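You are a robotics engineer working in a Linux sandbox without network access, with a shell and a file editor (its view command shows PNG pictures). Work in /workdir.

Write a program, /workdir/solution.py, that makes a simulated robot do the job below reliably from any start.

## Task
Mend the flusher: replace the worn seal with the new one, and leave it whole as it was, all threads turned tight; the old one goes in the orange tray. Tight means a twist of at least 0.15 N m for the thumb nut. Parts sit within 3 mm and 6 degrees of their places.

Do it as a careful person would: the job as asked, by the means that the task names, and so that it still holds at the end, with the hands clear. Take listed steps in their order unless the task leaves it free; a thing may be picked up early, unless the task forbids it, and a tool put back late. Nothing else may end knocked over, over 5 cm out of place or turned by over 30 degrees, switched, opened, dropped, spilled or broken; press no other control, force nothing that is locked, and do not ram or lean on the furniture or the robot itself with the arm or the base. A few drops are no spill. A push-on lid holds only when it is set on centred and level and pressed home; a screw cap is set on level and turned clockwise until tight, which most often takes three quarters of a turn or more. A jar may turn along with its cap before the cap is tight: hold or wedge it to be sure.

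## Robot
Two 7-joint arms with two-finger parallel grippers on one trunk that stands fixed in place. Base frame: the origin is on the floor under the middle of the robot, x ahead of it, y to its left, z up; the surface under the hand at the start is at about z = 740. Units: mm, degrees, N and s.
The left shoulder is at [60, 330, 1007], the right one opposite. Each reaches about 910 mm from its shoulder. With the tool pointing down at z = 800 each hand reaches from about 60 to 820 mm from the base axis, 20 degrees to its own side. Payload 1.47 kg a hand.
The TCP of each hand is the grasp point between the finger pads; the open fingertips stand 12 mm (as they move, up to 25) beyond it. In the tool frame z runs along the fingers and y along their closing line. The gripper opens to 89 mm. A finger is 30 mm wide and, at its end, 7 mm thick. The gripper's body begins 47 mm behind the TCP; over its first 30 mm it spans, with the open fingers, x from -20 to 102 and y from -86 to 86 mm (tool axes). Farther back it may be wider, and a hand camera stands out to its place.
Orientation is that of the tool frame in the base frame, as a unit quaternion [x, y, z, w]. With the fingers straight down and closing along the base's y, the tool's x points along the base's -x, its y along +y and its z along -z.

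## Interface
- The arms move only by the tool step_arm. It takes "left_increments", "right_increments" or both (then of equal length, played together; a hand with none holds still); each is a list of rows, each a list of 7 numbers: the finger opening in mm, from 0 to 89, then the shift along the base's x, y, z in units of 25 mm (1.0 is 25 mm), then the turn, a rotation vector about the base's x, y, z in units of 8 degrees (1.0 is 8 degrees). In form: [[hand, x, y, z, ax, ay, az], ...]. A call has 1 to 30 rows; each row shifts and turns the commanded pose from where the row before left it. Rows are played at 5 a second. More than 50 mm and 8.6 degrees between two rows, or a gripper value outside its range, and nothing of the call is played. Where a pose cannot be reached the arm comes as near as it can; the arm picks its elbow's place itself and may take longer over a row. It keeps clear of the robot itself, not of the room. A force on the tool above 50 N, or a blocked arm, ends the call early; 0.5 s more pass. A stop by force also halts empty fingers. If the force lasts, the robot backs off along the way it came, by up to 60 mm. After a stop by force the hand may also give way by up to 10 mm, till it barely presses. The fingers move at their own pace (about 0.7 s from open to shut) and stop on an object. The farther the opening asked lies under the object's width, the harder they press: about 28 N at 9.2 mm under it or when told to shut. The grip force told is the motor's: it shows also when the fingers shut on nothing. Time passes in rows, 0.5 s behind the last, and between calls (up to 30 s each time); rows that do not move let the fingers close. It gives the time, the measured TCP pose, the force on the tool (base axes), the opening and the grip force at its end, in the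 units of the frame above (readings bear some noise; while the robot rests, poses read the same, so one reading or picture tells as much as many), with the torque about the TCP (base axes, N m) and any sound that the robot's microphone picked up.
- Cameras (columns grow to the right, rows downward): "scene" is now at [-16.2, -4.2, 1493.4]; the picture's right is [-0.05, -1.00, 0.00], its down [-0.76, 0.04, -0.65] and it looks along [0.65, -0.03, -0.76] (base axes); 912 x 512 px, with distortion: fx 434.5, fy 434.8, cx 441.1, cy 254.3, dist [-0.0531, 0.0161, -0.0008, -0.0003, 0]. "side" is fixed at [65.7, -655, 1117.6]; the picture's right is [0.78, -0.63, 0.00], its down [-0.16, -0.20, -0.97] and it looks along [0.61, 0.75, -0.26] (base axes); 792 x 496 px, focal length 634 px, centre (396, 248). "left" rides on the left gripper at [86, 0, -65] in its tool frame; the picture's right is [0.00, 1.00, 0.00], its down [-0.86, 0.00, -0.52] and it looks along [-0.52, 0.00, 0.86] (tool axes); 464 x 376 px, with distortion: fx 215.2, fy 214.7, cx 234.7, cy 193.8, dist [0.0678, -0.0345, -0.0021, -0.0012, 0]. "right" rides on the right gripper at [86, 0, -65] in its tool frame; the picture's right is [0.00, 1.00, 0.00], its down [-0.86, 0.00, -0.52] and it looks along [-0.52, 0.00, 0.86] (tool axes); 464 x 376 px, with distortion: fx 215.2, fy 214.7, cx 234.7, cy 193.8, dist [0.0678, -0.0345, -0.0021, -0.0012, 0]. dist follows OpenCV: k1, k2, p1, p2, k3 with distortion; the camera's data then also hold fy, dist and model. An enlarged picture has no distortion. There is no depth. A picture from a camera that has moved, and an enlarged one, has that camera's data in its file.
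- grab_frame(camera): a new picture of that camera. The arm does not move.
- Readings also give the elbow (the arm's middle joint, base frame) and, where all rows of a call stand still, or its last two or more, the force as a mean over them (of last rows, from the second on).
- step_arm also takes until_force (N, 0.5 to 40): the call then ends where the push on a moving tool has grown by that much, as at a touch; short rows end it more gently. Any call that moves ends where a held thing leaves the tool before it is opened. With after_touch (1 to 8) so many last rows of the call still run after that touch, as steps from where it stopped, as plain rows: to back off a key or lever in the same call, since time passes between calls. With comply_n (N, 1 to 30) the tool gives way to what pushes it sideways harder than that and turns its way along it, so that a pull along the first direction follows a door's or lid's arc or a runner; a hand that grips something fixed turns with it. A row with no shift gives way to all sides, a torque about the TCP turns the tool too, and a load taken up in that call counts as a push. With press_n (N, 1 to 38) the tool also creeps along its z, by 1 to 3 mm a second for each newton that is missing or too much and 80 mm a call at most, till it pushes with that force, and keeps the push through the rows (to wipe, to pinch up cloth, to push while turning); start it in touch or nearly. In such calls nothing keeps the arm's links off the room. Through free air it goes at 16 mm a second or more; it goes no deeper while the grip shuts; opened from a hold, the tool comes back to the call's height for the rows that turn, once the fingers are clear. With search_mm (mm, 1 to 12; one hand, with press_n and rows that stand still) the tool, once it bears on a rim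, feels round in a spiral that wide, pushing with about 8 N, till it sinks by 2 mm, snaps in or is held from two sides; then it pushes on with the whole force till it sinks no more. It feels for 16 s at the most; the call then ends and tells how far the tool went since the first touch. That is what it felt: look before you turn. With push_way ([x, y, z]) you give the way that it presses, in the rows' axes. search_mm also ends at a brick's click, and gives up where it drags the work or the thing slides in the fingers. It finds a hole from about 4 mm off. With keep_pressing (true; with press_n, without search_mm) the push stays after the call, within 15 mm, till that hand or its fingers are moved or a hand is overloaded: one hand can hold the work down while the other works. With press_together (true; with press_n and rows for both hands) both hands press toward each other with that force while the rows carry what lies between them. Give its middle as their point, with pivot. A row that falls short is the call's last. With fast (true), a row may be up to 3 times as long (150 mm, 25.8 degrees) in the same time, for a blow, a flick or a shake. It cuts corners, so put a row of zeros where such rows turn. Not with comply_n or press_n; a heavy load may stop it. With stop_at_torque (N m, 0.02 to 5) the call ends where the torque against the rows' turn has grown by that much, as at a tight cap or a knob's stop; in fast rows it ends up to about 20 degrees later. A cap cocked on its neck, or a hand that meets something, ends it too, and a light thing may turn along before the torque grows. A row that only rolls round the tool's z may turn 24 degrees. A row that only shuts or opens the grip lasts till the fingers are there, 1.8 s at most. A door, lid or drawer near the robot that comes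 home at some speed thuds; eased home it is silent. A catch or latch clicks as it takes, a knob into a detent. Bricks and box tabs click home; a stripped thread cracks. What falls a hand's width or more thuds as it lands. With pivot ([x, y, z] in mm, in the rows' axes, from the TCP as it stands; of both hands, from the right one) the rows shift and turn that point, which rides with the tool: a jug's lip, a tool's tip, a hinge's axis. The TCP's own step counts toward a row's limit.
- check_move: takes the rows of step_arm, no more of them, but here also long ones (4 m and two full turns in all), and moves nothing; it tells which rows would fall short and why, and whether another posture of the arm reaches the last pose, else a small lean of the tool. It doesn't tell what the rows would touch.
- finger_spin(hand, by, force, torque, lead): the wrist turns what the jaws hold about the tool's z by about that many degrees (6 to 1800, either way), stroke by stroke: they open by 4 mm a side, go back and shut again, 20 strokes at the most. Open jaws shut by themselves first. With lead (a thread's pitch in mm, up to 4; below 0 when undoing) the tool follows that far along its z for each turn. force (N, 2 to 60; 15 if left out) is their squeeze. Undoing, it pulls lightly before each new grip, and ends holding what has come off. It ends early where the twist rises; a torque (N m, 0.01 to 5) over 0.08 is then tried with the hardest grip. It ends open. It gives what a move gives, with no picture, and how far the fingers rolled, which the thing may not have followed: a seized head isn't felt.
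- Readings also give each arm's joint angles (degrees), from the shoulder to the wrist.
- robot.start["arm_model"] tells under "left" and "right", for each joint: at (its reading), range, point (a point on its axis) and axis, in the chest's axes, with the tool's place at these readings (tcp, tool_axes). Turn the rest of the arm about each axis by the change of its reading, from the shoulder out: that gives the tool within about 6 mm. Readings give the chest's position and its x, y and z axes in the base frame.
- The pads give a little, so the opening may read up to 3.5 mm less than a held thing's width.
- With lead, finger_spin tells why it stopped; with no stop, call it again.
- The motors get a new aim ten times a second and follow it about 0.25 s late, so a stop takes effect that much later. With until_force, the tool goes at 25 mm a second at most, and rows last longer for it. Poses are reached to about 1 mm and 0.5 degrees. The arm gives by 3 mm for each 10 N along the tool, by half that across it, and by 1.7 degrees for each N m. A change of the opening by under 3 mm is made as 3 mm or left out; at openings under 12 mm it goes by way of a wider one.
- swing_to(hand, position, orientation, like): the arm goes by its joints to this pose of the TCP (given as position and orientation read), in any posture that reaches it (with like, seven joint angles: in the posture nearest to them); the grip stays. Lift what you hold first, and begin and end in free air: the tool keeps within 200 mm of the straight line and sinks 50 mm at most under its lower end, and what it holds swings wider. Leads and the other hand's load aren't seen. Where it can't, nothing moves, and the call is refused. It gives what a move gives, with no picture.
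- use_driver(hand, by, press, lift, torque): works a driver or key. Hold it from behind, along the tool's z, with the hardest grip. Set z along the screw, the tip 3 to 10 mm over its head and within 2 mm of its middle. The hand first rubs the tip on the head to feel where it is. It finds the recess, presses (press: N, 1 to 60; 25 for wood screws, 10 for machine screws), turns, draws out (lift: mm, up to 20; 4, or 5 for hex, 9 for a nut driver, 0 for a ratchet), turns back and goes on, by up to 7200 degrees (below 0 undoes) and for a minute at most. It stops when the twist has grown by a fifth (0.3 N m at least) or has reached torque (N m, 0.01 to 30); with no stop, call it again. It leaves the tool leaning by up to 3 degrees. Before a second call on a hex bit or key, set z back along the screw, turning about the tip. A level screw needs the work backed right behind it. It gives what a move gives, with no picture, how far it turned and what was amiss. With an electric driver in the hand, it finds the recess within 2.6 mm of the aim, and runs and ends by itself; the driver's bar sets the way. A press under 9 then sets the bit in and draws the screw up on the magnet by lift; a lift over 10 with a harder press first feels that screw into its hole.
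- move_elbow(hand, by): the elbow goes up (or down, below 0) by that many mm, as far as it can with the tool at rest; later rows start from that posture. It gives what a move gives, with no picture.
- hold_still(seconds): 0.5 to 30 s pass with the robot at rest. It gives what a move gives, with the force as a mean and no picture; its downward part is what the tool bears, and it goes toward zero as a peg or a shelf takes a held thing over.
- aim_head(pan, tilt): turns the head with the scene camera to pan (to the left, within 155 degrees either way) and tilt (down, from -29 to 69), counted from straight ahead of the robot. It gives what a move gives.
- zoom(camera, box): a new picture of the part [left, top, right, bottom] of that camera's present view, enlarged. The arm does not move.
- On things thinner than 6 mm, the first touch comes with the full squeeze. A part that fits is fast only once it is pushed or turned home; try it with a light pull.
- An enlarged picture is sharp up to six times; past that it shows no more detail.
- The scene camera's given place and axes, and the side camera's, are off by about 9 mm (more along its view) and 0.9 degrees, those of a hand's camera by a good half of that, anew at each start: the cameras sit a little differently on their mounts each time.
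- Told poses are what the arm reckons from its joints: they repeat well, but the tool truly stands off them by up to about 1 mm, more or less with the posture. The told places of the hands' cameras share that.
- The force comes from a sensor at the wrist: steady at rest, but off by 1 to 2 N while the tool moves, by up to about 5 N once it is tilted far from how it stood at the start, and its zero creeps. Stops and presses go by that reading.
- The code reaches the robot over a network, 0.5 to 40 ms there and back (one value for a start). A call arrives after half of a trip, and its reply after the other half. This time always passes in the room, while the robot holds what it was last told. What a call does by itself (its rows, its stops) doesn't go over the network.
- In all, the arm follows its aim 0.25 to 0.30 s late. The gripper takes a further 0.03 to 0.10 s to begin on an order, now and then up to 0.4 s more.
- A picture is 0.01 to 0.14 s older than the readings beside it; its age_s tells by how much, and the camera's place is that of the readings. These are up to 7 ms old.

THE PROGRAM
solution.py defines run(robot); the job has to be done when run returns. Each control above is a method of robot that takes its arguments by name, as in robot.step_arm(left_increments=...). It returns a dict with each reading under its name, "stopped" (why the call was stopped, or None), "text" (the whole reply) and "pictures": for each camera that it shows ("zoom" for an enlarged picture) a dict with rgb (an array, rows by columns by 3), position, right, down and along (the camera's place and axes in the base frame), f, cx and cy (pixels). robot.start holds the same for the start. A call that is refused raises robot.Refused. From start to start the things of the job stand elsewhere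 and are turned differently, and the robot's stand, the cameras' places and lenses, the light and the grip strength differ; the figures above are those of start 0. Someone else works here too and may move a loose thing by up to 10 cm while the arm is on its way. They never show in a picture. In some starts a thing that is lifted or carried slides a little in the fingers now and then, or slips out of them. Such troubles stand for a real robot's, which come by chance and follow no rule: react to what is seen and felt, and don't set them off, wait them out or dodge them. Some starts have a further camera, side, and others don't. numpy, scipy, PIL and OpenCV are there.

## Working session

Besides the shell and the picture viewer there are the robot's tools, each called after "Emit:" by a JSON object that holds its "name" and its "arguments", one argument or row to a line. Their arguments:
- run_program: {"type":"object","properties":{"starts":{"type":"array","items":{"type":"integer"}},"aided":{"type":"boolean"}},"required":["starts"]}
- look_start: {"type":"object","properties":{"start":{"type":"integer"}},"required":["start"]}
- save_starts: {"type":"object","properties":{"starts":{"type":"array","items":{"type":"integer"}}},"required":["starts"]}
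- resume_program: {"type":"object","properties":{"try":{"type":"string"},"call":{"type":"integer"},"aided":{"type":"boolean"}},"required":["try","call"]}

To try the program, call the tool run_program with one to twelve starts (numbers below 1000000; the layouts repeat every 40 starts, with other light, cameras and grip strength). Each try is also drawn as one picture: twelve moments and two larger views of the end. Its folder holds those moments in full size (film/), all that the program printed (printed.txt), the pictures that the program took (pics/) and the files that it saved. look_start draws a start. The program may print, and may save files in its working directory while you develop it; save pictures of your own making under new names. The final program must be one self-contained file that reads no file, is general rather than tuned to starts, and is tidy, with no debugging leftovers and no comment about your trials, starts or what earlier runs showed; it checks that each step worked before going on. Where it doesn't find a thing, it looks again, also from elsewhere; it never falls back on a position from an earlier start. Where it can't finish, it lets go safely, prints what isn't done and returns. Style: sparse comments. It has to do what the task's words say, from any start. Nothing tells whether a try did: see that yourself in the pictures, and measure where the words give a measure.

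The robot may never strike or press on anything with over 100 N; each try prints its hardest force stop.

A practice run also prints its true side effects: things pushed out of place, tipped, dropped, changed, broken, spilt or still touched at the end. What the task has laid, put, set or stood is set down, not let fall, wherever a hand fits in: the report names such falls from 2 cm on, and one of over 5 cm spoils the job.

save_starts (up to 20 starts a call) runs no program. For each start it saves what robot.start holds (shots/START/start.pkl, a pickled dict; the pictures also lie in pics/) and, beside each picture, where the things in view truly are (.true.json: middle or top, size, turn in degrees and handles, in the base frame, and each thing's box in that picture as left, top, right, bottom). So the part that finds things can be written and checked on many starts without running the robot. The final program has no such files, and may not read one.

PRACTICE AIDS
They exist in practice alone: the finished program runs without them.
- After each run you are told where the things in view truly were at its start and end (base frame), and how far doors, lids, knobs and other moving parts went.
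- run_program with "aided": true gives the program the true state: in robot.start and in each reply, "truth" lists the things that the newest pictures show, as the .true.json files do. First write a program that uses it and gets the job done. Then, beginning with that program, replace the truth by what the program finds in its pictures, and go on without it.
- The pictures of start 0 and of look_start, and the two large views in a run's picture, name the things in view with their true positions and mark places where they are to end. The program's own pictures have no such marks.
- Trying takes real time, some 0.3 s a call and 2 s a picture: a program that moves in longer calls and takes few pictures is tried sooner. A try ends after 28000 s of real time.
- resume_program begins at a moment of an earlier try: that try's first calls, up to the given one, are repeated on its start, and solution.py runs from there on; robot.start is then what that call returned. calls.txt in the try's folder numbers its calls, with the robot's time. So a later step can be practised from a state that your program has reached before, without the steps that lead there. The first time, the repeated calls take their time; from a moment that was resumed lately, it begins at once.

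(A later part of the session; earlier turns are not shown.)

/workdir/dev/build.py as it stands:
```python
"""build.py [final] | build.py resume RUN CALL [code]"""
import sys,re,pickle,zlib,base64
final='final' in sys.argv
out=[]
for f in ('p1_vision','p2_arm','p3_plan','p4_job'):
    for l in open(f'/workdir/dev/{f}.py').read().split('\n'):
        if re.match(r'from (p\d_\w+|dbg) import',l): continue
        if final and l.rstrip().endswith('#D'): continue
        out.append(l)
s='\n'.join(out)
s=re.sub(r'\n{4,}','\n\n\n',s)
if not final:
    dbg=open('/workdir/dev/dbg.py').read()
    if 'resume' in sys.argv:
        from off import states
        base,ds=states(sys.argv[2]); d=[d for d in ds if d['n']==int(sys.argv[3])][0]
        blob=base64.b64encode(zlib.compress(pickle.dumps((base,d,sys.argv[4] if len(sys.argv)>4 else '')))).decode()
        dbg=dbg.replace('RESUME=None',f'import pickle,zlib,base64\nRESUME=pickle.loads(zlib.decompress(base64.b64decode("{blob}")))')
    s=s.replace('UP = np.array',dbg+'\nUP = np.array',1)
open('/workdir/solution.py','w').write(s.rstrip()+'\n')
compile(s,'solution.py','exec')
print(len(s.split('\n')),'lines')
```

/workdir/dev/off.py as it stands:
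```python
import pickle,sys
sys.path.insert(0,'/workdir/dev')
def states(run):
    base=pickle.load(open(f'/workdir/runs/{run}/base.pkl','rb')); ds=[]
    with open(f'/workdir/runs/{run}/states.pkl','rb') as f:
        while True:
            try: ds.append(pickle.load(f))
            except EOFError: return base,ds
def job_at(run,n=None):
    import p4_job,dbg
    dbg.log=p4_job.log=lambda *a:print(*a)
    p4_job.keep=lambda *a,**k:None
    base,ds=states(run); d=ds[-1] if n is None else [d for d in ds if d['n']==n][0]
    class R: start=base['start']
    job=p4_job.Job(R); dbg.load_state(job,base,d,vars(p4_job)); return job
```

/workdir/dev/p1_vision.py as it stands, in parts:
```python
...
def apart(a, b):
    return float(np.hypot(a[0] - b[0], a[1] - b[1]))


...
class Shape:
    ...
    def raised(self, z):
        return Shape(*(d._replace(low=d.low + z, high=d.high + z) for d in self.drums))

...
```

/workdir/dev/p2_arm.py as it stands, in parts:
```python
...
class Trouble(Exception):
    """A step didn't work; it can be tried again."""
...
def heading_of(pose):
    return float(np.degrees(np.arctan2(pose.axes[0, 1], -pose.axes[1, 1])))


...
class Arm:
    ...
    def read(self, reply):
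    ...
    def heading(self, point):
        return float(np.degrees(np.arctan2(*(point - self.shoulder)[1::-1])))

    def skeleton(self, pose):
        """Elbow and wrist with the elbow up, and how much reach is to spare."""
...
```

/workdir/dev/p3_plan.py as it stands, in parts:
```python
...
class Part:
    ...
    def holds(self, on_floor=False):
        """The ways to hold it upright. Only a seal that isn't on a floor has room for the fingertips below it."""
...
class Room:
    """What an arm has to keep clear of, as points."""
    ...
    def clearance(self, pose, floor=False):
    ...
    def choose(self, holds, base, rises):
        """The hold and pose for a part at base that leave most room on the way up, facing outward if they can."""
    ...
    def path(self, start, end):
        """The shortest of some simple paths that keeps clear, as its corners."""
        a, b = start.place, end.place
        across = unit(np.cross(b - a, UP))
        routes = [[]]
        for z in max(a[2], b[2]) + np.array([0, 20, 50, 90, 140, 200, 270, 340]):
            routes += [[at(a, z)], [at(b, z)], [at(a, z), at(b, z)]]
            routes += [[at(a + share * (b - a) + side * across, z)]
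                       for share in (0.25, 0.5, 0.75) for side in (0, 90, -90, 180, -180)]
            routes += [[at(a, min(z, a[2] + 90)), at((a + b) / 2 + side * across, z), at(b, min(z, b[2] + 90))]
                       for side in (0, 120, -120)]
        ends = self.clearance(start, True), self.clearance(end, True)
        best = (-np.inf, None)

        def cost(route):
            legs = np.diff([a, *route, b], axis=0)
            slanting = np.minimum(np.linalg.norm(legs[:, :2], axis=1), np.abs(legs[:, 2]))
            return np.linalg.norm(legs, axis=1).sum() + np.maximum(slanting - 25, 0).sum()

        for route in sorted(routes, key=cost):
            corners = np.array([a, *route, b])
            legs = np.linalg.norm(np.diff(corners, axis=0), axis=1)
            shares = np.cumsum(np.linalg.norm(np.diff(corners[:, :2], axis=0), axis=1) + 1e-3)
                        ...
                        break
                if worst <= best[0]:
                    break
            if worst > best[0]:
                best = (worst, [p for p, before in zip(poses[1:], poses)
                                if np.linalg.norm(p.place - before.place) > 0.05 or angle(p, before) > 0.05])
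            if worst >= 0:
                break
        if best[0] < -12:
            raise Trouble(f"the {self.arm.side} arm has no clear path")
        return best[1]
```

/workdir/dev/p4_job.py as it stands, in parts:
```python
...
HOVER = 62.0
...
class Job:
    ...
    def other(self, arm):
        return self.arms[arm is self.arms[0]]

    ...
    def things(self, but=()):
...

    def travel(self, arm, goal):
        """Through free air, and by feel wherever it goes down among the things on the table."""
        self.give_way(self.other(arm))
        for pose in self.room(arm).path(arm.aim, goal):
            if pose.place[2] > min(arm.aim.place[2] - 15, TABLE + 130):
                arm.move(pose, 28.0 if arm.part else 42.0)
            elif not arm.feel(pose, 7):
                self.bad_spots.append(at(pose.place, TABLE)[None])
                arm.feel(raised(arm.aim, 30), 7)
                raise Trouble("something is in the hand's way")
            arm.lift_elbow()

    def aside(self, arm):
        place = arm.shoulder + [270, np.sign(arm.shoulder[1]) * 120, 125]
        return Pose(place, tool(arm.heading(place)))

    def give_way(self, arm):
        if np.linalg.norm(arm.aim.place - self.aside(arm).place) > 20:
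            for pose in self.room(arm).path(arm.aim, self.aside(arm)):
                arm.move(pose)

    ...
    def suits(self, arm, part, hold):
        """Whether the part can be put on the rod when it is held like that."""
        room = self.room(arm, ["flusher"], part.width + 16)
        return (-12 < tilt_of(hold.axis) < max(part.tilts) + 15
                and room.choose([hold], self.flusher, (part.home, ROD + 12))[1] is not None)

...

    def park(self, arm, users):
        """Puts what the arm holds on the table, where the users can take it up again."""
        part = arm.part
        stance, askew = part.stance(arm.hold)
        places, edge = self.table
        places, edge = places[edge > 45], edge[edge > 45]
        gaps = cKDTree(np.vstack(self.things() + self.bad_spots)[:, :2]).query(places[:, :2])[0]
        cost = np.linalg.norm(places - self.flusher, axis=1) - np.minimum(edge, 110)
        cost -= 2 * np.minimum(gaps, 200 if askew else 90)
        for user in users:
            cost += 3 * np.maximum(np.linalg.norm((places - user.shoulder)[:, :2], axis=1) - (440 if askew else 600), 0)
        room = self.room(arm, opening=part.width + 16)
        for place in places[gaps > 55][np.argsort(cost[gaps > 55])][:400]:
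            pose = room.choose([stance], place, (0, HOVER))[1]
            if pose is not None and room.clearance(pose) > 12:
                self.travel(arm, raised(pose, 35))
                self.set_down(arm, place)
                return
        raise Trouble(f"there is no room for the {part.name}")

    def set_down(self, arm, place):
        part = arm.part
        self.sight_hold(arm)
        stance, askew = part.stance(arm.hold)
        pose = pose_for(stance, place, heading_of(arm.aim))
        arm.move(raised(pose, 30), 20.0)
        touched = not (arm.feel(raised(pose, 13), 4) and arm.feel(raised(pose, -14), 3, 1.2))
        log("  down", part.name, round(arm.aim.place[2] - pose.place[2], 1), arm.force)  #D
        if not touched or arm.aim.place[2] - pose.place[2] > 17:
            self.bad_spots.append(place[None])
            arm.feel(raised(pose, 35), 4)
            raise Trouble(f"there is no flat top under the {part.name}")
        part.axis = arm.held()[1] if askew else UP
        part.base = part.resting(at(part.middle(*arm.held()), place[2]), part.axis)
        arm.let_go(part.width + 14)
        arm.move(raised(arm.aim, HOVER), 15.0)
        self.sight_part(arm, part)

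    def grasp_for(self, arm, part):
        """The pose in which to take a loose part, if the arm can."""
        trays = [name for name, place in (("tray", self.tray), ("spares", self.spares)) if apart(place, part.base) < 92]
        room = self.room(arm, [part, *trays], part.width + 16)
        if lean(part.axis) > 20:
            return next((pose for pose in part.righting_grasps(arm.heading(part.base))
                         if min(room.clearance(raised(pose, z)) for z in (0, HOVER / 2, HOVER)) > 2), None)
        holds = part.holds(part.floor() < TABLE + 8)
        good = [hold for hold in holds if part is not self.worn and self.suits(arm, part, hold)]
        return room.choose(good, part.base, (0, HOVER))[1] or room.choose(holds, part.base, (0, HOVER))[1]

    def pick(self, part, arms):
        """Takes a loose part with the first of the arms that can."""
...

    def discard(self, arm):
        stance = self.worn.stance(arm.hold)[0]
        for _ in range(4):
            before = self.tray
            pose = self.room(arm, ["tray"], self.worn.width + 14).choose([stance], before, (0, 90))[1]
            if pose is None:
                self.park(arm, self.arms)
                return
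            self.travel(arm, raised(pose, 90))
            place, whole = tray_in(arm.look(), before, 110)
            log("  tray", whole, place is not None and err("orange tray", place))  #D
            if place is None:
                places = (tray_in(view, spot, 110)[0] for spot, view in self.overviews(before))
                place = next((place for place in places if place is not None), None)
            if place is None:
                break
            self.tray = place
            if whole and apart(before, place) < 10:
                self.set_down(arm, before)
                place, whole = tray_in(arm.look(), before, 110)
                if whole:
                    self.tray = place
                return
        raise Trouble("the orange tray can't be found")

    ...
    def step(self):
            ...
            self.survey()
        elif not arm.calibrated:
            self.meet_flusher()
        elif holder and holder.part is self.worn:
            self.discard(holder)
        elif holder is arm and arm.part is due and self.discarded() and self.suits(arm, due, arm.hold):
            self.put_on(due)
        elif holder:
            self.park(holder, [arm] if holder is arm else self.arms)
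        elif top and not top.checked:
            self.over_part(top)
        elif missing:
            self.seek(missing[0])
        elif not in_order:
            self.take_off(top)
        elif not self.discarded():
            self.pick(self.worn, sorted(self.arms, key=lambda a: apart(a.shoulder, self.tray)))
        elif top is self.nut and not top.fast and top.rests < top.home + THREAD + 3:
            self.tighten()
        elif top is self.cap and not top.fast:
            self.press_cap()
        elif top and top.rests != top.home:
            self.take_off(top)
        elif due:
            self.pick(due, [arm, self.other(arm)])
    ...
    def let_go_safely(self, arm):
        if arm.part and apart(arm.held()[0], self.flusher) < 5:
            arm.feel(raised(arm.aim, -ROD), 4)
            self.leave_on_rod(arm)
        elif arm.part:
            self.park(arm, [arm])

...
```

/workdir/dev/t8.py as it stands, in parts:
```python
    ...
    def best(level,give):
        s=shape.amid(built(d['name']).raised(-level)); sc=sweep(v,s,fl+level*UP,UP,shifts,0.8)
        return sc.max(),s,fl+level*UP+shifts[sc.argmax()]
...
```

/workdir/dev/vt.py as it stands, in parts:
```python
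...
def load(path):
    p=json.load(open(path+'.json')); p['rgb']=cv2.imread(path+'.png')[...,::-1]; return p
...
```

```bash
cd /workdir/dev; cat > t10.py <<'E'
import sys,time
from off import *
from p4_job import *
for run in ('018_start13','018_start10'):
    job=job_at(run)
    arm=job.arm
    print(run,arm.side,'shoulder',arm.shoulder,'flusher',job.flusher,'tray',job.tray,'spares',job.spares,'leaflet',job.leaflet.min(0),job.leaflet.max(0))
    for p in job.parts: print(p.name,p.base)
    print(arm.aim.place,heading_of(arm.aim),arm.heading(arm.aim.place), job.room(arm).clearance(arm.aim,True))
    stance=job.worn.stance(arm.hold)[0]
    pose=job.room(arm,['tray'],job.worn.width+14).choose([stance],job.tray,(0,90))[1]
    print(pose.place,heading_of(pose),arm.heading(pose.place),job.room(arm).clearance(raised(pose,90),True))
    room=job.room(arm)
    for z in range(0,400,30): print(z,round(room.clearance(raised(arm.aim,z),True)),round(arm.skeleton(raised(arm.aim,z))[2]),round(room.clearance(raised(pose,90+z),True)),round(arm.skeleton(raised(pose,90+z))[2]))
E
python3 t10.py; ls ../runs/018_start13 ../runs/018_start13/film
```

```text
018_start13 right shoulder [  60.  -330.1 1007. ] flusher [ 655.8 -115.7  740. ] tray [640.7 107.7 744. ] spares [ 687.  -521.5  754. ] leaflet [ 330.8 -368.8  740. ] [ 551.3   88.1 1012. ]
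worn seal None
new seal [ 687.  -521.5  754. ]
lift tube [ 711.  -230.5  740. ]
float [ 490.7 -470.4  740. ]
valve cage [ 590.6 -409.9  740. ]
thumb nut [ 629.8 -350.2  740. ]
rod cap [ 651.2 -270.2  740. ]
[ 655.7 -120.7  916.1] 84.9361846022547 19.367329985215015 7.570570396360303
../runs/018_start13:
base.pkl
calls.txt
film
film.png
log.txt
pics
printed.txt
solution.py
states.pkl
trace.txt
views.pkl

../runs/018_start13/film:
00_0s.png
01_15s.png
02_35s.png
03_60s.png
04_87s.png
05_118s.png
06_165s.png
07_212s.png
08_259s.png
09_325s.png
10_385s.png
11_443s.pngTraceback (most recent call last):
  File "/workdir/dev/t10.py", line 12, in <module>
    print(pose.place,heading_of(pose),arm.heading(pose.place),job.room(arm).clearance(raised(pose,90),True))
          ^^^^^^^^^^
AttributeError: 'NoneType' object has no attribute 'place'
```

View /workdir/runs/018_start13/film.png

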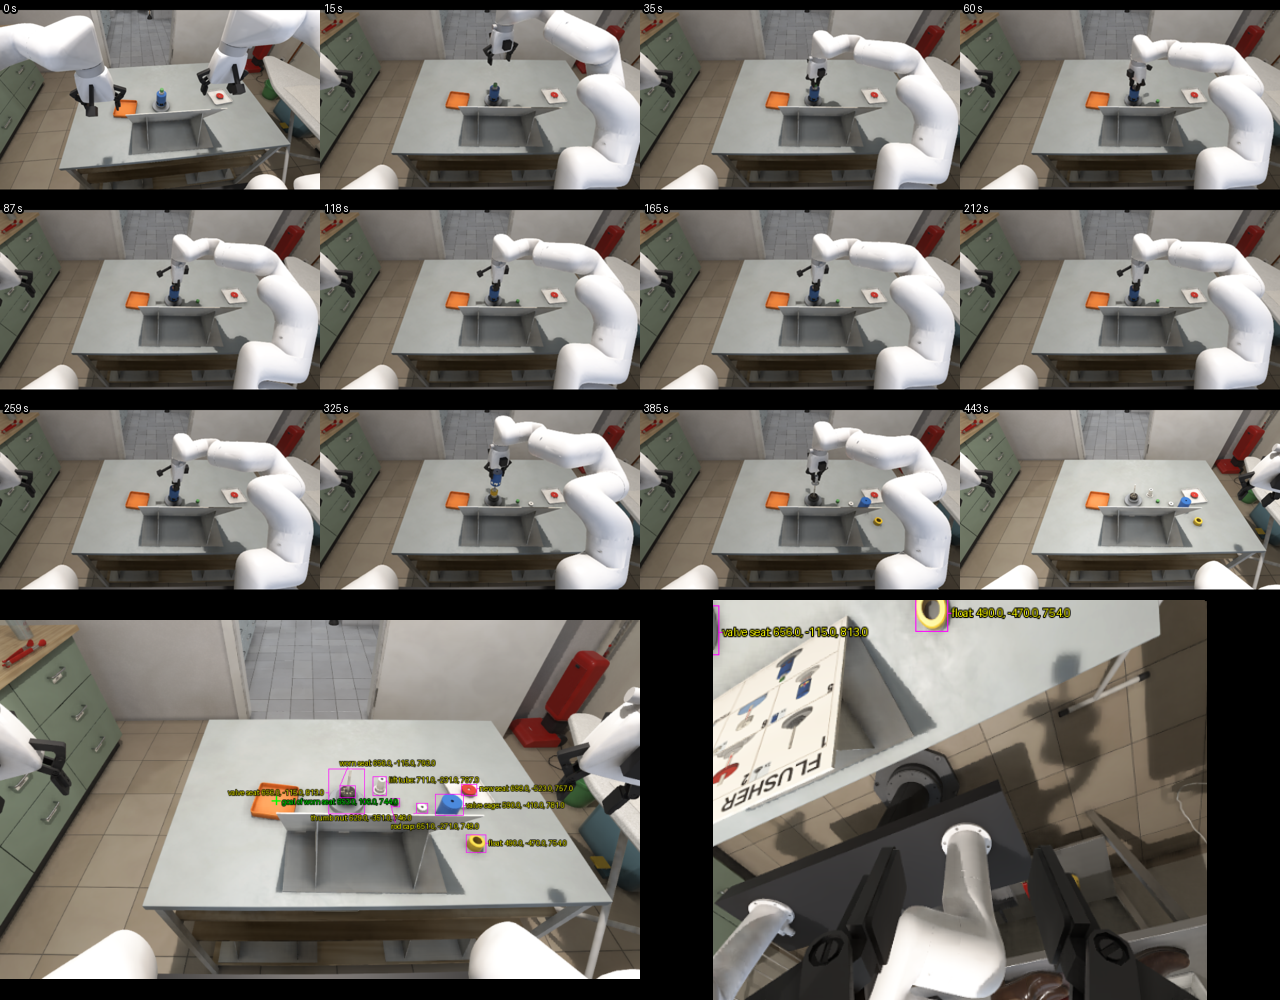

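```bash
cd /workdir/dev; cat > t10.py <<'E'
import sys,time
from off import *
from p4_job import *
import p4_job
for run in ('018_start13','018_start10'):
    job=job_at(run)
    arm=job.arm
    print(run,arm.side,'shoulder',arm.shoulder,'flusher',job.flusher,'tray',job.tray,'spares',job.spares,'leaflet',job.leaflet.min(0),job.leaflet.max(0))
    print(arm.aim.place,heading_of(arm.aim),arm.heading(arm.aim.place), job.room(arm).clearance(arm.aim,True))
    def travel(arm,goal):
        room=job.room(arm)
        print('goal',goal.place,heading_of(goal),arm.heading(goal.place),room.clearance(goal,True))
        for z in range(0,400,30): print(z,round(room.clearance(raised(arm.aim,z),True)),round(arm.skeleton(raised(arm.aim,z))[2]),round(room.clearance(raised(goal,z),True)),round(arm.skeleton(raised(goal,z))[2]))
        raise Trouble('x')
    job.travel=travel
    try: job.discard(arm)
    except Trouble as t: print(t)
E
python3 t10.py
```

```text
018_start13 right shoulder [  60.  -330.1 1007. ] flusher [ 655.8 -115.7  740. ] tray [640.7 107.7 744. ] spares [ 687.  -521.5  754. ] leaflet [ 330.8 -368.8  740. ] [ 551.3   88.1 1012. ]
[ 655.7 -120.7  916.1] 84.9361846022547 19.367329985215015 7.570570396360303
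goal [406.1 147.4 795.5] 33.91072902345177 54.06651291022064 28.94328287642645
0 8 126 29 249
30 38 119 32 251
60 40 111 17 251
90 40 101 3 249
120 40 90 -10 245
150 40 77 -10 238
180 40 64 -4 230
210 40 48 12 219
240 40 32 35 207
270 40 15 40 193
300 -100 -3 40 178
330 -100 -22 40 161
360 -100 -42 40 143
390 -100 -62 40 124
x
018_start10 right shoulder [  60.  -329.9 1006.9] flusher [697.8 -95.5 740. ] tray [702.  115.2 744. ] spares [ 751.8 -525.8  754. ] leaflet [ 335.2 -399.4  740. ] [ 571.1   63.8 1012. ]
[ 697.9 -100.9  916.1] 85.17369404034287 19.748631606802228 7.487192989493902
goal [444.3 129.  795.6] 9.70170757005971 50.05690015978803 29.03289805098848
0 7 82 29 215
30 37 75 18 217
60 40 68 8 216
90 40 59 2 214
120 40 48 -1 209
150 40 36 6 202
180 40 23 23 194
210 40 9 37 183
240 -100 -6 40 171
270 -100 -22 40 158
300 -100 -39 40 143
330 -100 -57 40 127
360 -100 -76 40 109
390 -100 -95 40 91
x
```

```bash
cd /workdir/dev; python3 - <<'E'
s=open('p3_plan.py').read()
s=s.replace('''        if best[0] < -12:
            raise Trouble(f"the {self.arm.side} arm has no clear path")
        return best[1]''','''        return best[1]''')
s=s.replace('''        """The shortest of some simple paths that keeps clear, as its corners."""''','''        """The shortest of some simple paths that keeps clear, as its corners, or None."""''')
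s=s.replace("        best = (-np.inf, None)\n\n        def cost","        best = (-12.0, None)\n\n        def cost")
open('p3_plan.py','w').write(s)

s=open('p4_job.py').read()
s=s.replace('''        self.give_way(self.other(arm))
        for pose in self.room(arm).path(arm.aim, goal):
            if pose.place[2] >''','''        self.give_way(self.other(arm))
        for pose in self.route(arm, goal):
            if pose.place[2] >''')
s=s.replace('''    def travel(self, arm, goal):''','''    def route(self, arm, goal):
        poses = self.room(arm).path(arm.aim, goal)
        if poses is None:
            raise Trouble(f"the {arm.side} arm has no clear path")
        return poses

    def travel(self, arm, goal):''')
s=s.replace("for pose in self.room(arm).path(arm.aim, self.aside(arm)):","for pose in self.route(arm, self.aside(arm)):")
old=s[s.index("    def park(self, arm, users):"):s.index("    def set_down(self")]
new='''    def free_spots(self, arms, wide):
        """Free places on the table, first those with room round them, near the flusher and near the arms."""
        places, edge = self.table
        gaps = cKDTree(np.vstack(self.things() + self.bad_spots)[:, :2]).query(places[:, :2])[0]
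        cost = np.linalg.norm(places - self.flusher, axis=1) - np.minimum(edge, 110)
        cost -= 2 * np.minimum(gaps, 200 if wide else 90)
        for arm in arms:
            cost += 3 * np.maximum(np.linalg.norm((places - arm.shoulder)[:, :2], axis=1) - (440 if wide else 600), 0)
        free = (edge > 45) & (gaps > 55)
        return places[free][np.argsort(cost[free])]

    def park(self, arm, taker):
        """Puts what the arm holds on the table, where the taker can get it."""
        part = arm.part
        stance, askew = part.stance(arm.hold)
        room, takers_room = self.room(arm, opening=part.width + 16), Room(taker, self.things(), part.width + 16)
        cut_off = []
        for place in self.free_spots({arm, taker}, askew)[:600]:
            if any(apart(place, p) < 90 for p in cut_off):
                continue
            pose = room.choose([stance], place, (0, HOVER))[1]
            if pose is None or room.clearance(pose) < 12:
                continue
            if taker is not arm and takers_room.choose(part.holds(True), place, (0, HOVER))[1] is None:
                continue
            if self.room(arm).path(arm.aim, raised(pose, 35)) is None:
                cut_off.append(place)
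                continue
            self.travel(arm, raised(pose, 35))
            self.set_down(arm, place)
            return
        raise Trouble(f"there is no room for the {part.name}")

'''
s=s.replace(old,new)
s=s.replace("self.park(holder, [arm] if holder is arm else self.arms)","self.park(holder, arm)")
s=s.replace("self.park(arm, [arm])","self.park(arm, arm)")
s=s.replace('''        """Whether the part can be put on the rod when it is held like that."""
        room =''','''        """Whether the part can be put where it belongs when it is held like that."""
        if part is self.worn:
            return self.over_tray(arm, hold) is not None
        room =''')
s=s.replace("good = [hold for hold in holds if part is not self.worn and self.suits(arm, part, hold)]","good = [hold for hold in holds if self.suits(arm, part, hold)]")
s=s.replace('''    def discard(self, arm):
        stance = self.worn.stance(arm.hold)[0]
        for _ in range(4):
            before = self.tray
            pose = self.room(arm, ["tray"], self.worn.width + 14).choose([stance], before, (0, 90))[1]
            if pose is None:
                self.park(arm, self.arms)
                return
''','''    def over_tray(self, arm, hold):
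        room = self.room(arm, ["tray", self.worn], self.worn.width + 14)
        return room.choose([self.worn.stance(hold)[0]], self.tray, (0, 90))[1]

    def by_tray(self):
        return sorted(self.arms, key=lambda arm: apart(arm.shoulder, self.tray))

    def discard(self, arm):
        for _ in range(4):
            before, pose = self.tray, self.over_tray(arm, arm.hold)
            if pose is None or self.room(arm).path(arm.aim, raised(pose, 90)) is None:
                self.park(arm, self.by_tray()[0])
                return
''')
s=s.replace("self.pick(self.worn, sorted(self.arms, key=lambda a: apart(a.shoulder, self.tray)))","self.pick(self.worn, self.by_tray())")
open('p4_job.py','w').write(s)
E
cat > t10.py <<'E'
import sys,time
from off import *
from p4_job import *
import p4_job
for run in ('018_start13','018_start10'):
    job=job_at(run)
    arm=job.arm
    def travel(arm,goal):
        room=job.room(arm)
        print('goal',goal.place,heading_of(goal),arm.heading(goal.place),room.clearance(goal,True),[p.place for p in job.route(arm,goal)])
        raise Trouble('x')
    job.travel=travel
    t0=time.time()
    try: job.discard(arm)
    except Trouble as t: print(t,time.time()-t0)
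E
python3 t10.py
```

```text
goal [347.8 225.8 795.5] 62.629718617276275 62.62971861727629 28.94328287642645 [array([ 655.7, -120.7, 1056.1]), array([ 347.8,  225.8, 1056.1]), array([347.8, 225.8, 795.5])]
x 3.934588670730591
goal [367.  185.  795.6] 59.1937070355847 59.1937070355847 29.03289805098848 [array([ 367. ,  185. , 1006.1]), array([367. , 185. , 795.6])]
x 3.841275215148926
```

```bash
cd /workdir/dev; cat lib.py | head -50; cat t8.py; ls ../shots | tr '\n' ' '; ls ../shots/13 ../shots/13/*; python3 -c "
import json;d=json.load(open('/workdir/shots/13/pics/000_scene.true.json'));print(d)" | cut -c1-2500
```

```text
import numpy as np, cv2, pickle
from scipy.spatial.transform import Rotation as Rot
np.set_printoptions(precision=2,suppress=True,linewidth=200)
R0=np.diag([-1.,1,-1])
def down(yaw,tilt=0): return Rot.from_euler('z',yaw,degrees=True).as_matrix()@R0@Rot.from_euler('y',tilt,degrees=True).as_matrix()
class A:
    def __init__(s,robot,h):
        s.r=robot;s.h=h;s.last=robot.start;s.g=robot.start.get(h+'_gripper_width',89)
    def up(s,r,tag=''):
        s.last=r
        h=s.h
        extra=[l for l in r['text'].split('\n') if not l.startswith(('left_','right_','chest','head','time_s','stopped')) and 'allow a turn' not in l]
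        print(tag,'t',r['time_s'],'p',s.p,'F',s.F,'T',r[h+'_wrist_torque'],'w',s.w,r[h+'_gripper_force'],'j7',r[h+'_joint angles'][6],r['stopped'],extra)
        return r
    p=property(lambda s:np.array(s.last[s.h+'_position']))
    R=property(lambda s:Rot.from_quat(s.last[s.h+'_orientation']).as_matrix())
    F=property(lambda s:np.array(s.last[s.h+'_ft_force']))
    w=property(lambda s:s.last[s.h+'_gripper_width'])
    def rows(s,rows,tag='',**k):
        return s.up(s.r.step_arm(**{s.h+'_increments':[[float(x) for x in r] for r in rows]},**k),tag)
    def rel(s,d,rv=(0,0,0),step=30,g=None,tag='',n=None,**k):
        if g is not None:s.g=g
        d=np.array(d,float);rv=np.array(rv,float)
        n=n or int(max(1,np.ceil(np.linalg.norm(d)/step),np.ceil(np.linalg.norm(rv)/8)))
        for i in range(0,n,30):
            r=s.rows([[s.g,*(d/n/25),*(rv/n/8)]]*min(30,n-i),tag,**k)
            if r['stopped']:break
        return r
    def go(s,p,R=None,**k):
        rv=np.zeros(3) if R is None else Rot.from_matrix(R@s.R.T).as_rotvec(degrees=True)
        return s.rel(np.array(p)-s.p,rv,**k)
    def grip(s,g,tag='grip'):
        s.g=g; return s.rows([[g,0,0,0,0,0,0]],tag)
    def truth(s,r=None,names=None):
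        for t in (r or s.last).get('truth',[]):
            if names is None or any(n in t['name'] for n in names): print('    ',t['name'],t.get('centre',t.get('top')),t['size'],t['yaw'],t.get('tilt'),t.get('foot_top_z'))
def proj(pic,P):
    d=np.array(P,float)-pic['position']
    return np.array([pic['cx']+pic['f']*(d@pic['right'])/(d@pic['along']),pic['cy']+pic['f']*(d@pic['down'])/(d@pic['along'])])
def zoom(robot,cam,P,rad):
    pic=robot.grab_frame(camera=cam)['pictures'][cam]
    c=proj(pic,P); h=rad*pic['f']/((np.array(P)-pic['position'])@pic['along'])
    H,W=pic['rgb'].shape[:2]
    w=h*W/H
    return robot.zoom(camera=cam,box=[int(max(0,c[0]-w)),int(max(0,c[1]-h)),int(min(W,c[0]+w)),int(min(H,c[1]+h))])
import sys; sys.path.insert(0,'/workdir/dev')
from p3_plan import *
from vt import *
import time
SH={'worn seal':(SEAL,50),'new seal':(SEAL,50),'lift tube':(TUBE,56),'float':(FLOAT,72),'valve cage':(CAGE,35),'thumb nut':(NUT,118),'rod cap':(CAP,136)}
res={}
for v,d in views('/workdir/runs/017_start*/views.pkl','level'):
    st=d['stack']; fl=d['flusher']
    built=lambda but=None: sum((SH[n][0].raised(z) for n,z in st if n!=but),SEAT)
    wide=[(n,z) for n,z in st if SH[n][0].radius>20][-1]
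    last=st[-1][0]
    shapes=[built(), SH[wide[0]][0].raised(wide[1]).amid(built(wide[0])), built(last).amid(Shape(Drum(SH[last][0].radius,SH[last][1],ROD+20)))]
    out=[]
    for s in shapes:
        f=search(v,s,fl+[1.5,-1,0],4,keep=2)[0]; out+=[f.score,apart(f.base,fl)]
    # level
    shape,home=SH[d['name']]; rests=dict(st)[d['name']]
    levels=np.arange(home-2,ROD+3,0.8)
    shifts=grid(span(2,0.8),span(2,0.8),[0.0])
    def best(level,give):
        s=shape.amid(built(d['name']).raised(-level)); sc=sweep(v,s,fl+level*UP,UP,shifts,0.8)
        return sc.max(),s,fl+level*UP+shifts[sc.argmax()]
    c=sorted((best(l,2) for l in levels),key=lambda x:x[0])[-3:]
    free=max((refine([v],s,b,give=(1,1,2)) for _,s,b in c),key=lambda f:f.score)
    _,s,b=best(rests,0); fix=refine([v],s,b,give=(1,1,0.05))
    out+=[free.score,free.base[2]-TABLE-rests,fix.score,apart(fix.base,fl)]
    res.setdefault(d['name'],[]).append(out)
print('built s,d | wide s,d | rest s,d | free s,dz | fix s,off')
for k,r in res.items():
    r=np.array(r); print(k,len(r)); print('  min',r.min(0)); print('  med',np.median(r,0)); print('  max',r.max(0), 'free-fix max',(r[:,6]-r[:,8]).max().round(2))
0 1 10 11 12 13 14 15 16 17 18 19 2 20 21 22 23 24 25 26 27 28 29 3 30 31 32 33 34 35 36 37 38 39 4 5 6 7 8 9 ../shots/13/start.pkl

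../shots/13:
pics
start.pkl

../shots/13/pics:
000_left.json
000_left.png
000_left.true.json
000_right.json
000_right.png
000_right.true.json
000_scene.json
000_scene.png
000_scene.true.json
000_side.json
000_side.png
000_side.true.json
{'time_s': 0.0, 'things': [{'name': 'valve seat', 'centre': [656.0, -115.0, 813.0], 'size': [112.0, 112.0, 146.0], 'yaw': 146.0, 'tilt': 0, 'foot_top_z': [740.0, 886.0], 'box': [433, 256, 484, 293]}, {'name': 'new seal', 'centre': [699.0, -523.0, 757.0], 'size': [48.0, 46.0, 6.0], 'yaw': 97.0, 'tilt': 0, 'foot_top_z': [754.0, 760.0], 'box': [616, 237, 638, 253]}, {'name': 'valve cage', 'centre': [656.0, -115.0, 816.0], 'size': [58.0, 58.0, 83.0], 'yaw': 146.0, 'tilt': 0, 'foot_top_z': [775.0, 858.0], 'box': [445, 230, 474, 275]}, {'name': 'thumb nut', 'centre': [656.0, -115.0, 864.0], 'size': [30.0, 29.0, 12.0], 'yaw': 146.0, 'tilt': 0, 'foot_top_z': [858.0, 870.0], 'box': [453, 232, 468, 243]}, {'name': 'rod cap', 'centre': [656.0, -115.0, 884.0], 'size': [22.0, 22.0, 17.0], 'yaw': 146.0, 'tilt': 0, 'foot_top_z': [876.0, 893.0], 'box': [455, 222, 466, 235]}, {'name': 'worn seal', 'centre': [656.0, -115.0, 793.0], 'size': [48.0, 46.0, 6.0], 'yaw': 146.0, 'tilt': 0, 'foot_top_z': [790.0, 796.0]}, {'name': 'orange tray', 'top': [653.0, 106.0, 744.0], 'size': [116.0, 116.0], 'yaw': 81.0}, {'name': 'flusher leaflet', 'centre': [447.0, -141.0, 873.0], 'size': [420.0, 193.0, 265.0], 'yaw': 89.0, 'tilt': 0, 'foot_top_z': [740.0, 1005.0], 'box': [357, 279, 648, 412]}]}
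```

```bash
cd /workdir/dev; python3 build.py; cat summ.py
```

```text
1613 lines
import json,pickle,glob,numpy as np
for s in range(40):
    try: d=pickle.load(open(f'shots/{s}/start.pkl','rb'))
    except: continue
    th={}
    for f in glob.glob(f'shots/{s}/pics/*.true.json'):
        for t in json.load(open(f))['things']: th[t['name']]=t
    print('==',s,list(d['pictures']),d['left_position'],d['right_position'],d['head pan, tilt'],d['chest position'])
    for n,t in sorted(th.items()): print('   ',n,t.get('centre',t.get('top')),t['size'],t['yaw'],t.get('foot_top_z'))
```

Emit:
{"name": "run_program", "arguments": {
  "starts": [10,13,16,22,25,26,27,34],
  "aided": true
}}

```text
start 10: the program ran to its end; ended at 459 s after 178 calls; force stops 0; side effects: none; picture: runs/019_start10/film.png
truly, at the start (base frame, mm): valve seat middle [699.0, -96.0, 813.0], turned 108.0 degrees; new seal middle [742.0, -518.0, 757.0], turned 88.0 degrees; valve cage middle [699.0, -96.0, 816.0], turned 108.0 degrees; thumb nut middle [699.0, -96.0, 864.0], turned 108.0 degrees; rod cap middle [699.0, -96.0, 884.0], turned 108.0 degrees; worn seal middle [699.0, -96.0, 793.0], turned 108.0 degrees; orange tray top [686.0, 122.0, 744.0], turned 100.0 degrees; flusher leaflet middle [443.0, -158.0, 873.0], turned 93.0 degrees; scrap tray middle [686.0, 122.0, 752.0], turned 100.0 degrees
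truly, at the end (base frame, mm): valve seat middle [699.0, -96.0, 813.0], turned 108.0 degrees; new seal middle [742.0, -518.0, 757.0], turned 88.0 degrees; lift tube middle [671.0, -391.0, 767.0], turned 82.0 degrees; float middle [711.0, -270.0, 754.0], turned 93.0 degrees; valve cage middle [617.0, -11.0, 781.0], turned 118.0 degrees; thumb nut middle [650.0, -311.0, 746.0], turned 106.0 degrees; rod cap middle [650.0, -231.0, 749.0], turned 98.0 degrees; worn seal middle [460.0, 152.0, 743.0], turned 38.0 degrees; orange tray top [686.0, 122.0, 744.0], turned 100.0 degrees
Trouble: something is in the hand's way
Trouble: the right arm didn't get where it was sent (fell short)
Trouble: the right arm didn't get where it was sent (fell short)
Trouble: the right arm didn't get where it was sent (stopped in row 1 (right hand): the arm was blocked (forearm on something outside); the commanded pose is now the measured one)
Trouble: the right arm didn't get where it was sent (fell short)
Stopped: the right arm didn't get where it was sent (fell short).
While clearing the right hand: the right arm didn't get where it was sent (stopped in row 1 (right hand): the arm was blocked (forearm on something outside); the commanded pose is now the measured one).
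Not done: the worn seal isn't in the orange tray.
Not done: the new seal isn't in its place.
Not done: the lift tube isn't in its place.
Not done: the float isn't in its place.
Not done: the valve cage isn't in its place.
Not done: the thumb nut isn't in its place.
Not done: the rod cap isn't in its place.
Not done: the thumb nut isn't tight.

start 13: the program ran to its end; ended at 988 s after 465 calls; force stops 0; side effects: none; picture: runs/019_start13/film.png
truly, at the start (base frame, mm): valve seat middle [656.0, -115.0, 813.0], turned 146.0 degrees; new seal middle [699.0, -523.0, 757.0], turned 97.0 degrees; valve cage middle [656.0, -115.0, 816.0], turned 146.0 degrees; thumb nut middle [656.0, -115.0, 864.0], turned 146.0 degrees; rod cap middle [656.0, -115.0, 884.0], turned 146.0 degrees; worn seal middle [656.0, -115.0, 793.0], turned 146.0 degrees; orange tray top [653.0, 106.0, 744.0], turned 81.0 degrees; flusher leaflet middle [447.0, -141.0, 873.0], turned 89.0 degrees
truly, at the end (base frame, mm): valve seat middle [656.0, -115.0, 813.0], turned 146.0 degrees; new seal middle [656.0, -116.0, 793.0], turned -161.0 degrees; valve cage middle [657.0, -115.0, 816.0], turned 145.0 degrees; thumb nut middle [656.0, -115.0, 864.0], turned 145.0 degrees; rod cap middle [656.0, -115.0, 884.0], turned 145.0 degrees; worn seal middle [654.0, 109.0, 747.0], turned 122.0 degrees; orange tray top [653.0, 106.0, 744.0], turned 81.0 degrees

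start 16: the program ran to its end; ended at 999 s after 453 calls; force stops 0; side effects: none; picture: runs/019_start16/film.png
truly, at the start (base frame, mm): valve seat middle [708.0, 110.0, 813.0], turned -106.0 degrees; new seal middle [695.0, 433.0, 757.0], turned -98.0 degrees; valve cage middle [708.0, 110.0, 816.0], turned -106.0 degrees; thumb nut middle [708.0, 110.0, 864.0], turned -106.0 degrees; rod cap middle [708.0, 110.0, 884.0], turned -106.0 degrees; worn seal middle [708.0, 110.0, 793.0], turned -106.0 degrees; orange tray top [750.0, -143.0, 744.0], turned -61.0 degrees
truly, at the end (base frame, mm): valve seat middle [708.0, 109.0, 813.0], turned -106.0 degrees; new seal middle [708.0, 109.0, 793.0], turned -127.0 degrees; valve cage middle [708.0, 109.0, 816.0], turned -102.0 degrees; thumb nut middle [708.0, 109.0, 864.0], turned -109.0 degrees; rod cap middle [473.0, 212.0, 751.0], turned -104.0 degrees; worn seal middle [750.0, -141.0, 747.0], turned -121.0 degrees; orange tray top [750.0, -143.0, 744.0], turned -61.0 degrees
Trouble: the float has left the hand
Trouble: the rod cap isn't where it was
Trouble: there is no room for the rod cap
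Trouble: there is no room for the rod cap
Trouble: there is no room for the rod cap
Stopped: there is no room for the rod cap.
While clearing the left hand: there is no room for the rod cap.
Not done: the rod cap isn't in its place.

start 22: the program ran to its end; ended at 883 s after 401 calls; force stops 0; side effects: none; picture: runs/019_start22/film.png
truly, at the start (base frame, mm): valve seat middle [707.0, 189.0, 813.0], turned -131.0 degrees; new seal middle [716.0, 432.0, 757.0], turned -89.0 degrees; valve cage middle [707.0, 189.0, 816.0], turned -131.0 degrees; thumb nut middle [707.0, 189.0, 864.0], turned -131.0 degrees; rod cap middle [707.0, 189.0, 884.0], turned -131.0 degrees; worn seal middle [707.0, 189.0, 793.0], turned -131.0 degrees; orange tray top [710.0, -184.0, 744.0], turned -115.0 degrees
truly, at the end (base frame, mm): valve seat middle [707.0, 188.0, 813.0], turned -131.0 degrees; new seal middle [707.0, 188.0, 793.0], turned -111.0 degrees; valve cage middle [707.0, 189.0, 816.0], turned -132.0 degrees; thumb nut middle [707.0, 188.0, 864.0], turned -136.0 degrees; rod cap middle [707.0, 188.0, 884.0], turned -130.0 degrees; worn seal middle [710.0, -181.0, 747.0], turned -155.0 degrees; orange tray top [711.0, -184.0, 744.0], turned -115.0 degrees

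start 25: the program ran to its end; ended at 1582 s after 614 calls; force stops 0; side effects: none; picture: runs/019_start25/film.png
truly, at the start (base frame, mm): valve seat middle [539.0, 123.0, 813.0], turned -110.0 degrees; new seal middle [600.0, 517.0, 757.0], turned -81.0 degrees; valve cage middle [539.0, 123.0, 816.0], turned -110.0 degrees; thumb nut middle [539.0, 123.0, 864.0], turned -110.0 degrees; rod cap middle [539.0, 123.0, 884.0], turned -110.0 degrees; worn seal middle [539.0, 123.0, 793.0], turned -110.0 degrees; orange tray top [593.0, -115.0, 744.0], turned -105.0 degrees; scrap tray middle [593.0, -115.0, 752.0], turned -105.0 degrees
truly, at the end (base frame, mm): valve seat middle [538.0, 121.0, 813.0], turned -115.0 degrees; new seal middle [538.0, 121.0, 793.0], turned -130.0 degrees; valve cage middle [539.0, 120.0, 816.0], turned -107.0 degrees; thumb nut middle [538.0, 121.0, 864.0], turned -117.0 degrees; rod cap middle [412.0, 51.0, 749.0], turned -125.0 degrees; worn seal middle [593.0, -114.0, 747.0], turned -126.0 degrees; orange tray top [593.0, -116.0, 744.0], turned -105.0 degrees
Trouble: the valve cage isn't where it was
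Trouble: the valve cage isn't where it was
Trouble: the valve cage can't be found
Trouble: the rod cap isn't where it was
Trouble: the rod cap can't be found
Trouble: the rod cap doesn't hold still
Trouble: the rod cap isn't where it was
Trouble: the rod cap can't be found
Trouble: the rod cap doesn't hold still
Trouble: the rod cap doesn't hold still
Stopped: the rod cap doesn't hold still.
Not done: the rod cap isn't in its place.

start 26: the program ran to its end; ended at 925 s after 434 calls; force stops 0; side effects: none; picture: runs/019_start26/film.png
truly, at the start (base frame, mm): valve seat middle [546.0, 95.0, 813.0], turned -148.0 degrees; new seal middle [805.0, 454.0, 757.0], turned -95.0 degrees; valve cage middle [546.0, 95.0, 816.0], turned -148.0 degrees; thumb nut middle [546.0, 95.0, 864.0], turned -148.0 degrees; rod cap middle [546.0, 95.0, 884.0], turned -148.0 degrees; worn seal middle [546.0, 95.0, 793.0], turned -148.0 degrees; orange tray top [728.0, -170.0, 744.0], turned -71.0 degrees
truly, at the end (base frame, mm): valve seat middle [545.0, 96.0, 813.0], turned -153.0 degrees; new seal middle [545.0, 96.0, 793.0], turned -137.0 degrees; valve cage middle [545.0, 96.0, 816.0], turned -152.0 degrees; thumb nut middle [545.0, 96.0, 864.0], turned -153.0 degrees; rod cap middle [545.0, 96.0, 884.0], turned -86.0 degrees; worn seal middle [724.0, -163.0, 747.0], turned -156.0 degrees; orange tray top [728.0, -170.0, 744.0], turned -71.0 degrees

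start 27: the program ran to its end; ended at 970 s after 451 calls; force stops 0; side effects: none; picture: runs/019_start27/film.png
truly, at the start (base frame, mm): valve seat middle [676.0, 93.0, 813.0], turned -130.0 degrees; new seal middle [778.0, 331.0, 757.0], turned -97.0 degrees; valve cage middle [676.0, 93.0, 816.0], turned -130.0 degrees; thumb nut middle [676.0, 93.0, 864.0], turned -130.0 degrees; rod cap middle [676.0, 93.0, 884.0], turned -130.0 degrees; worn seal middle [676.0, 93.0, 793.0], turned -130.0 degrees; orange tray top [757.0, -232.0, 744.0], turned -68.0 degrees
truly, at the end (base frame, mm): valve seat middle [676.0, 93.0, 813.0], turned -130.0 degrees; new seal middle [677.0, 93.0, 793.0], turned -120.0 degrees; valve cage middle [677.0, 92.0, 816.0], turned -129.0 degrees; thumb nut middle [676.0, 93.0, 864.0], turned -142.0 degrees; rod cap middle [676.0, 93.0, 884.0], turned -130.0 degrees; worn seal middle [759.0, -230.0, 747.0], turned 177.0 degrees; orange tray top [758.0, -232.0, 744.0], turned -68.0 degrees
Trouble: the float has left the hand

start 34: the program ran to its end; ended at 1050 s after 483 calls; force stops 0; side effects: none; picture: runs/019_start34/film.png
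truly, at the start (base frame, mm): valve seat middle [662.0, -174.0, 813.0], turned 117.0 degrees; new seal middle [633.0, -403.0, 757.0], turned 84.0 degrees; valve cage middle [662.0, -174.0, 816.0], turned 117.0 degrees; thumb nut middle [662.0, -174.0, 864.0], turned 117.0 degrees; rod cap middle [662.0, -174.0, 884.0], turned 117.0 degrees; worn seal middle [662.0, -174.0, 793.0], turned 117.0 degrees; orange tray top [627.0, 151.0, 744.0], turned 116.0 degrees; flusher leaflet middle [422.0, -182.0, 873.0], turned 92.0 degrees; scrap tray middle [627.0, 151.0, 752.0], turned 116.0 degrees
truly, at the end (base frame, mm): valve seat middle [662.0, -175.0, 813.0], turned 118.0 degrees; new seal middle [662.0, -174.0, 793.0], turned 107.0 degrees; valve cage middle [663.0, -175.0, 816.0], turned 137.0 degrees; thumb nut middle [662.0, -175.0, 864.0], turned 112.0 degrees; rod cap middle [662.0, -175.0, 884.0], turned 118.0 degrees; worn seal middle [628.0, 154.0, 747.0], turned 50.0 degrees; orange tray top [627.0, 151.0, 744.0], turned 116.0 degrees; flusher leaflet middle [423.0, -182.0, 873.0], turned 92.0 degrees
Trouble: something is in the hand's way
Trouble: the lift tube has left the hand
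```

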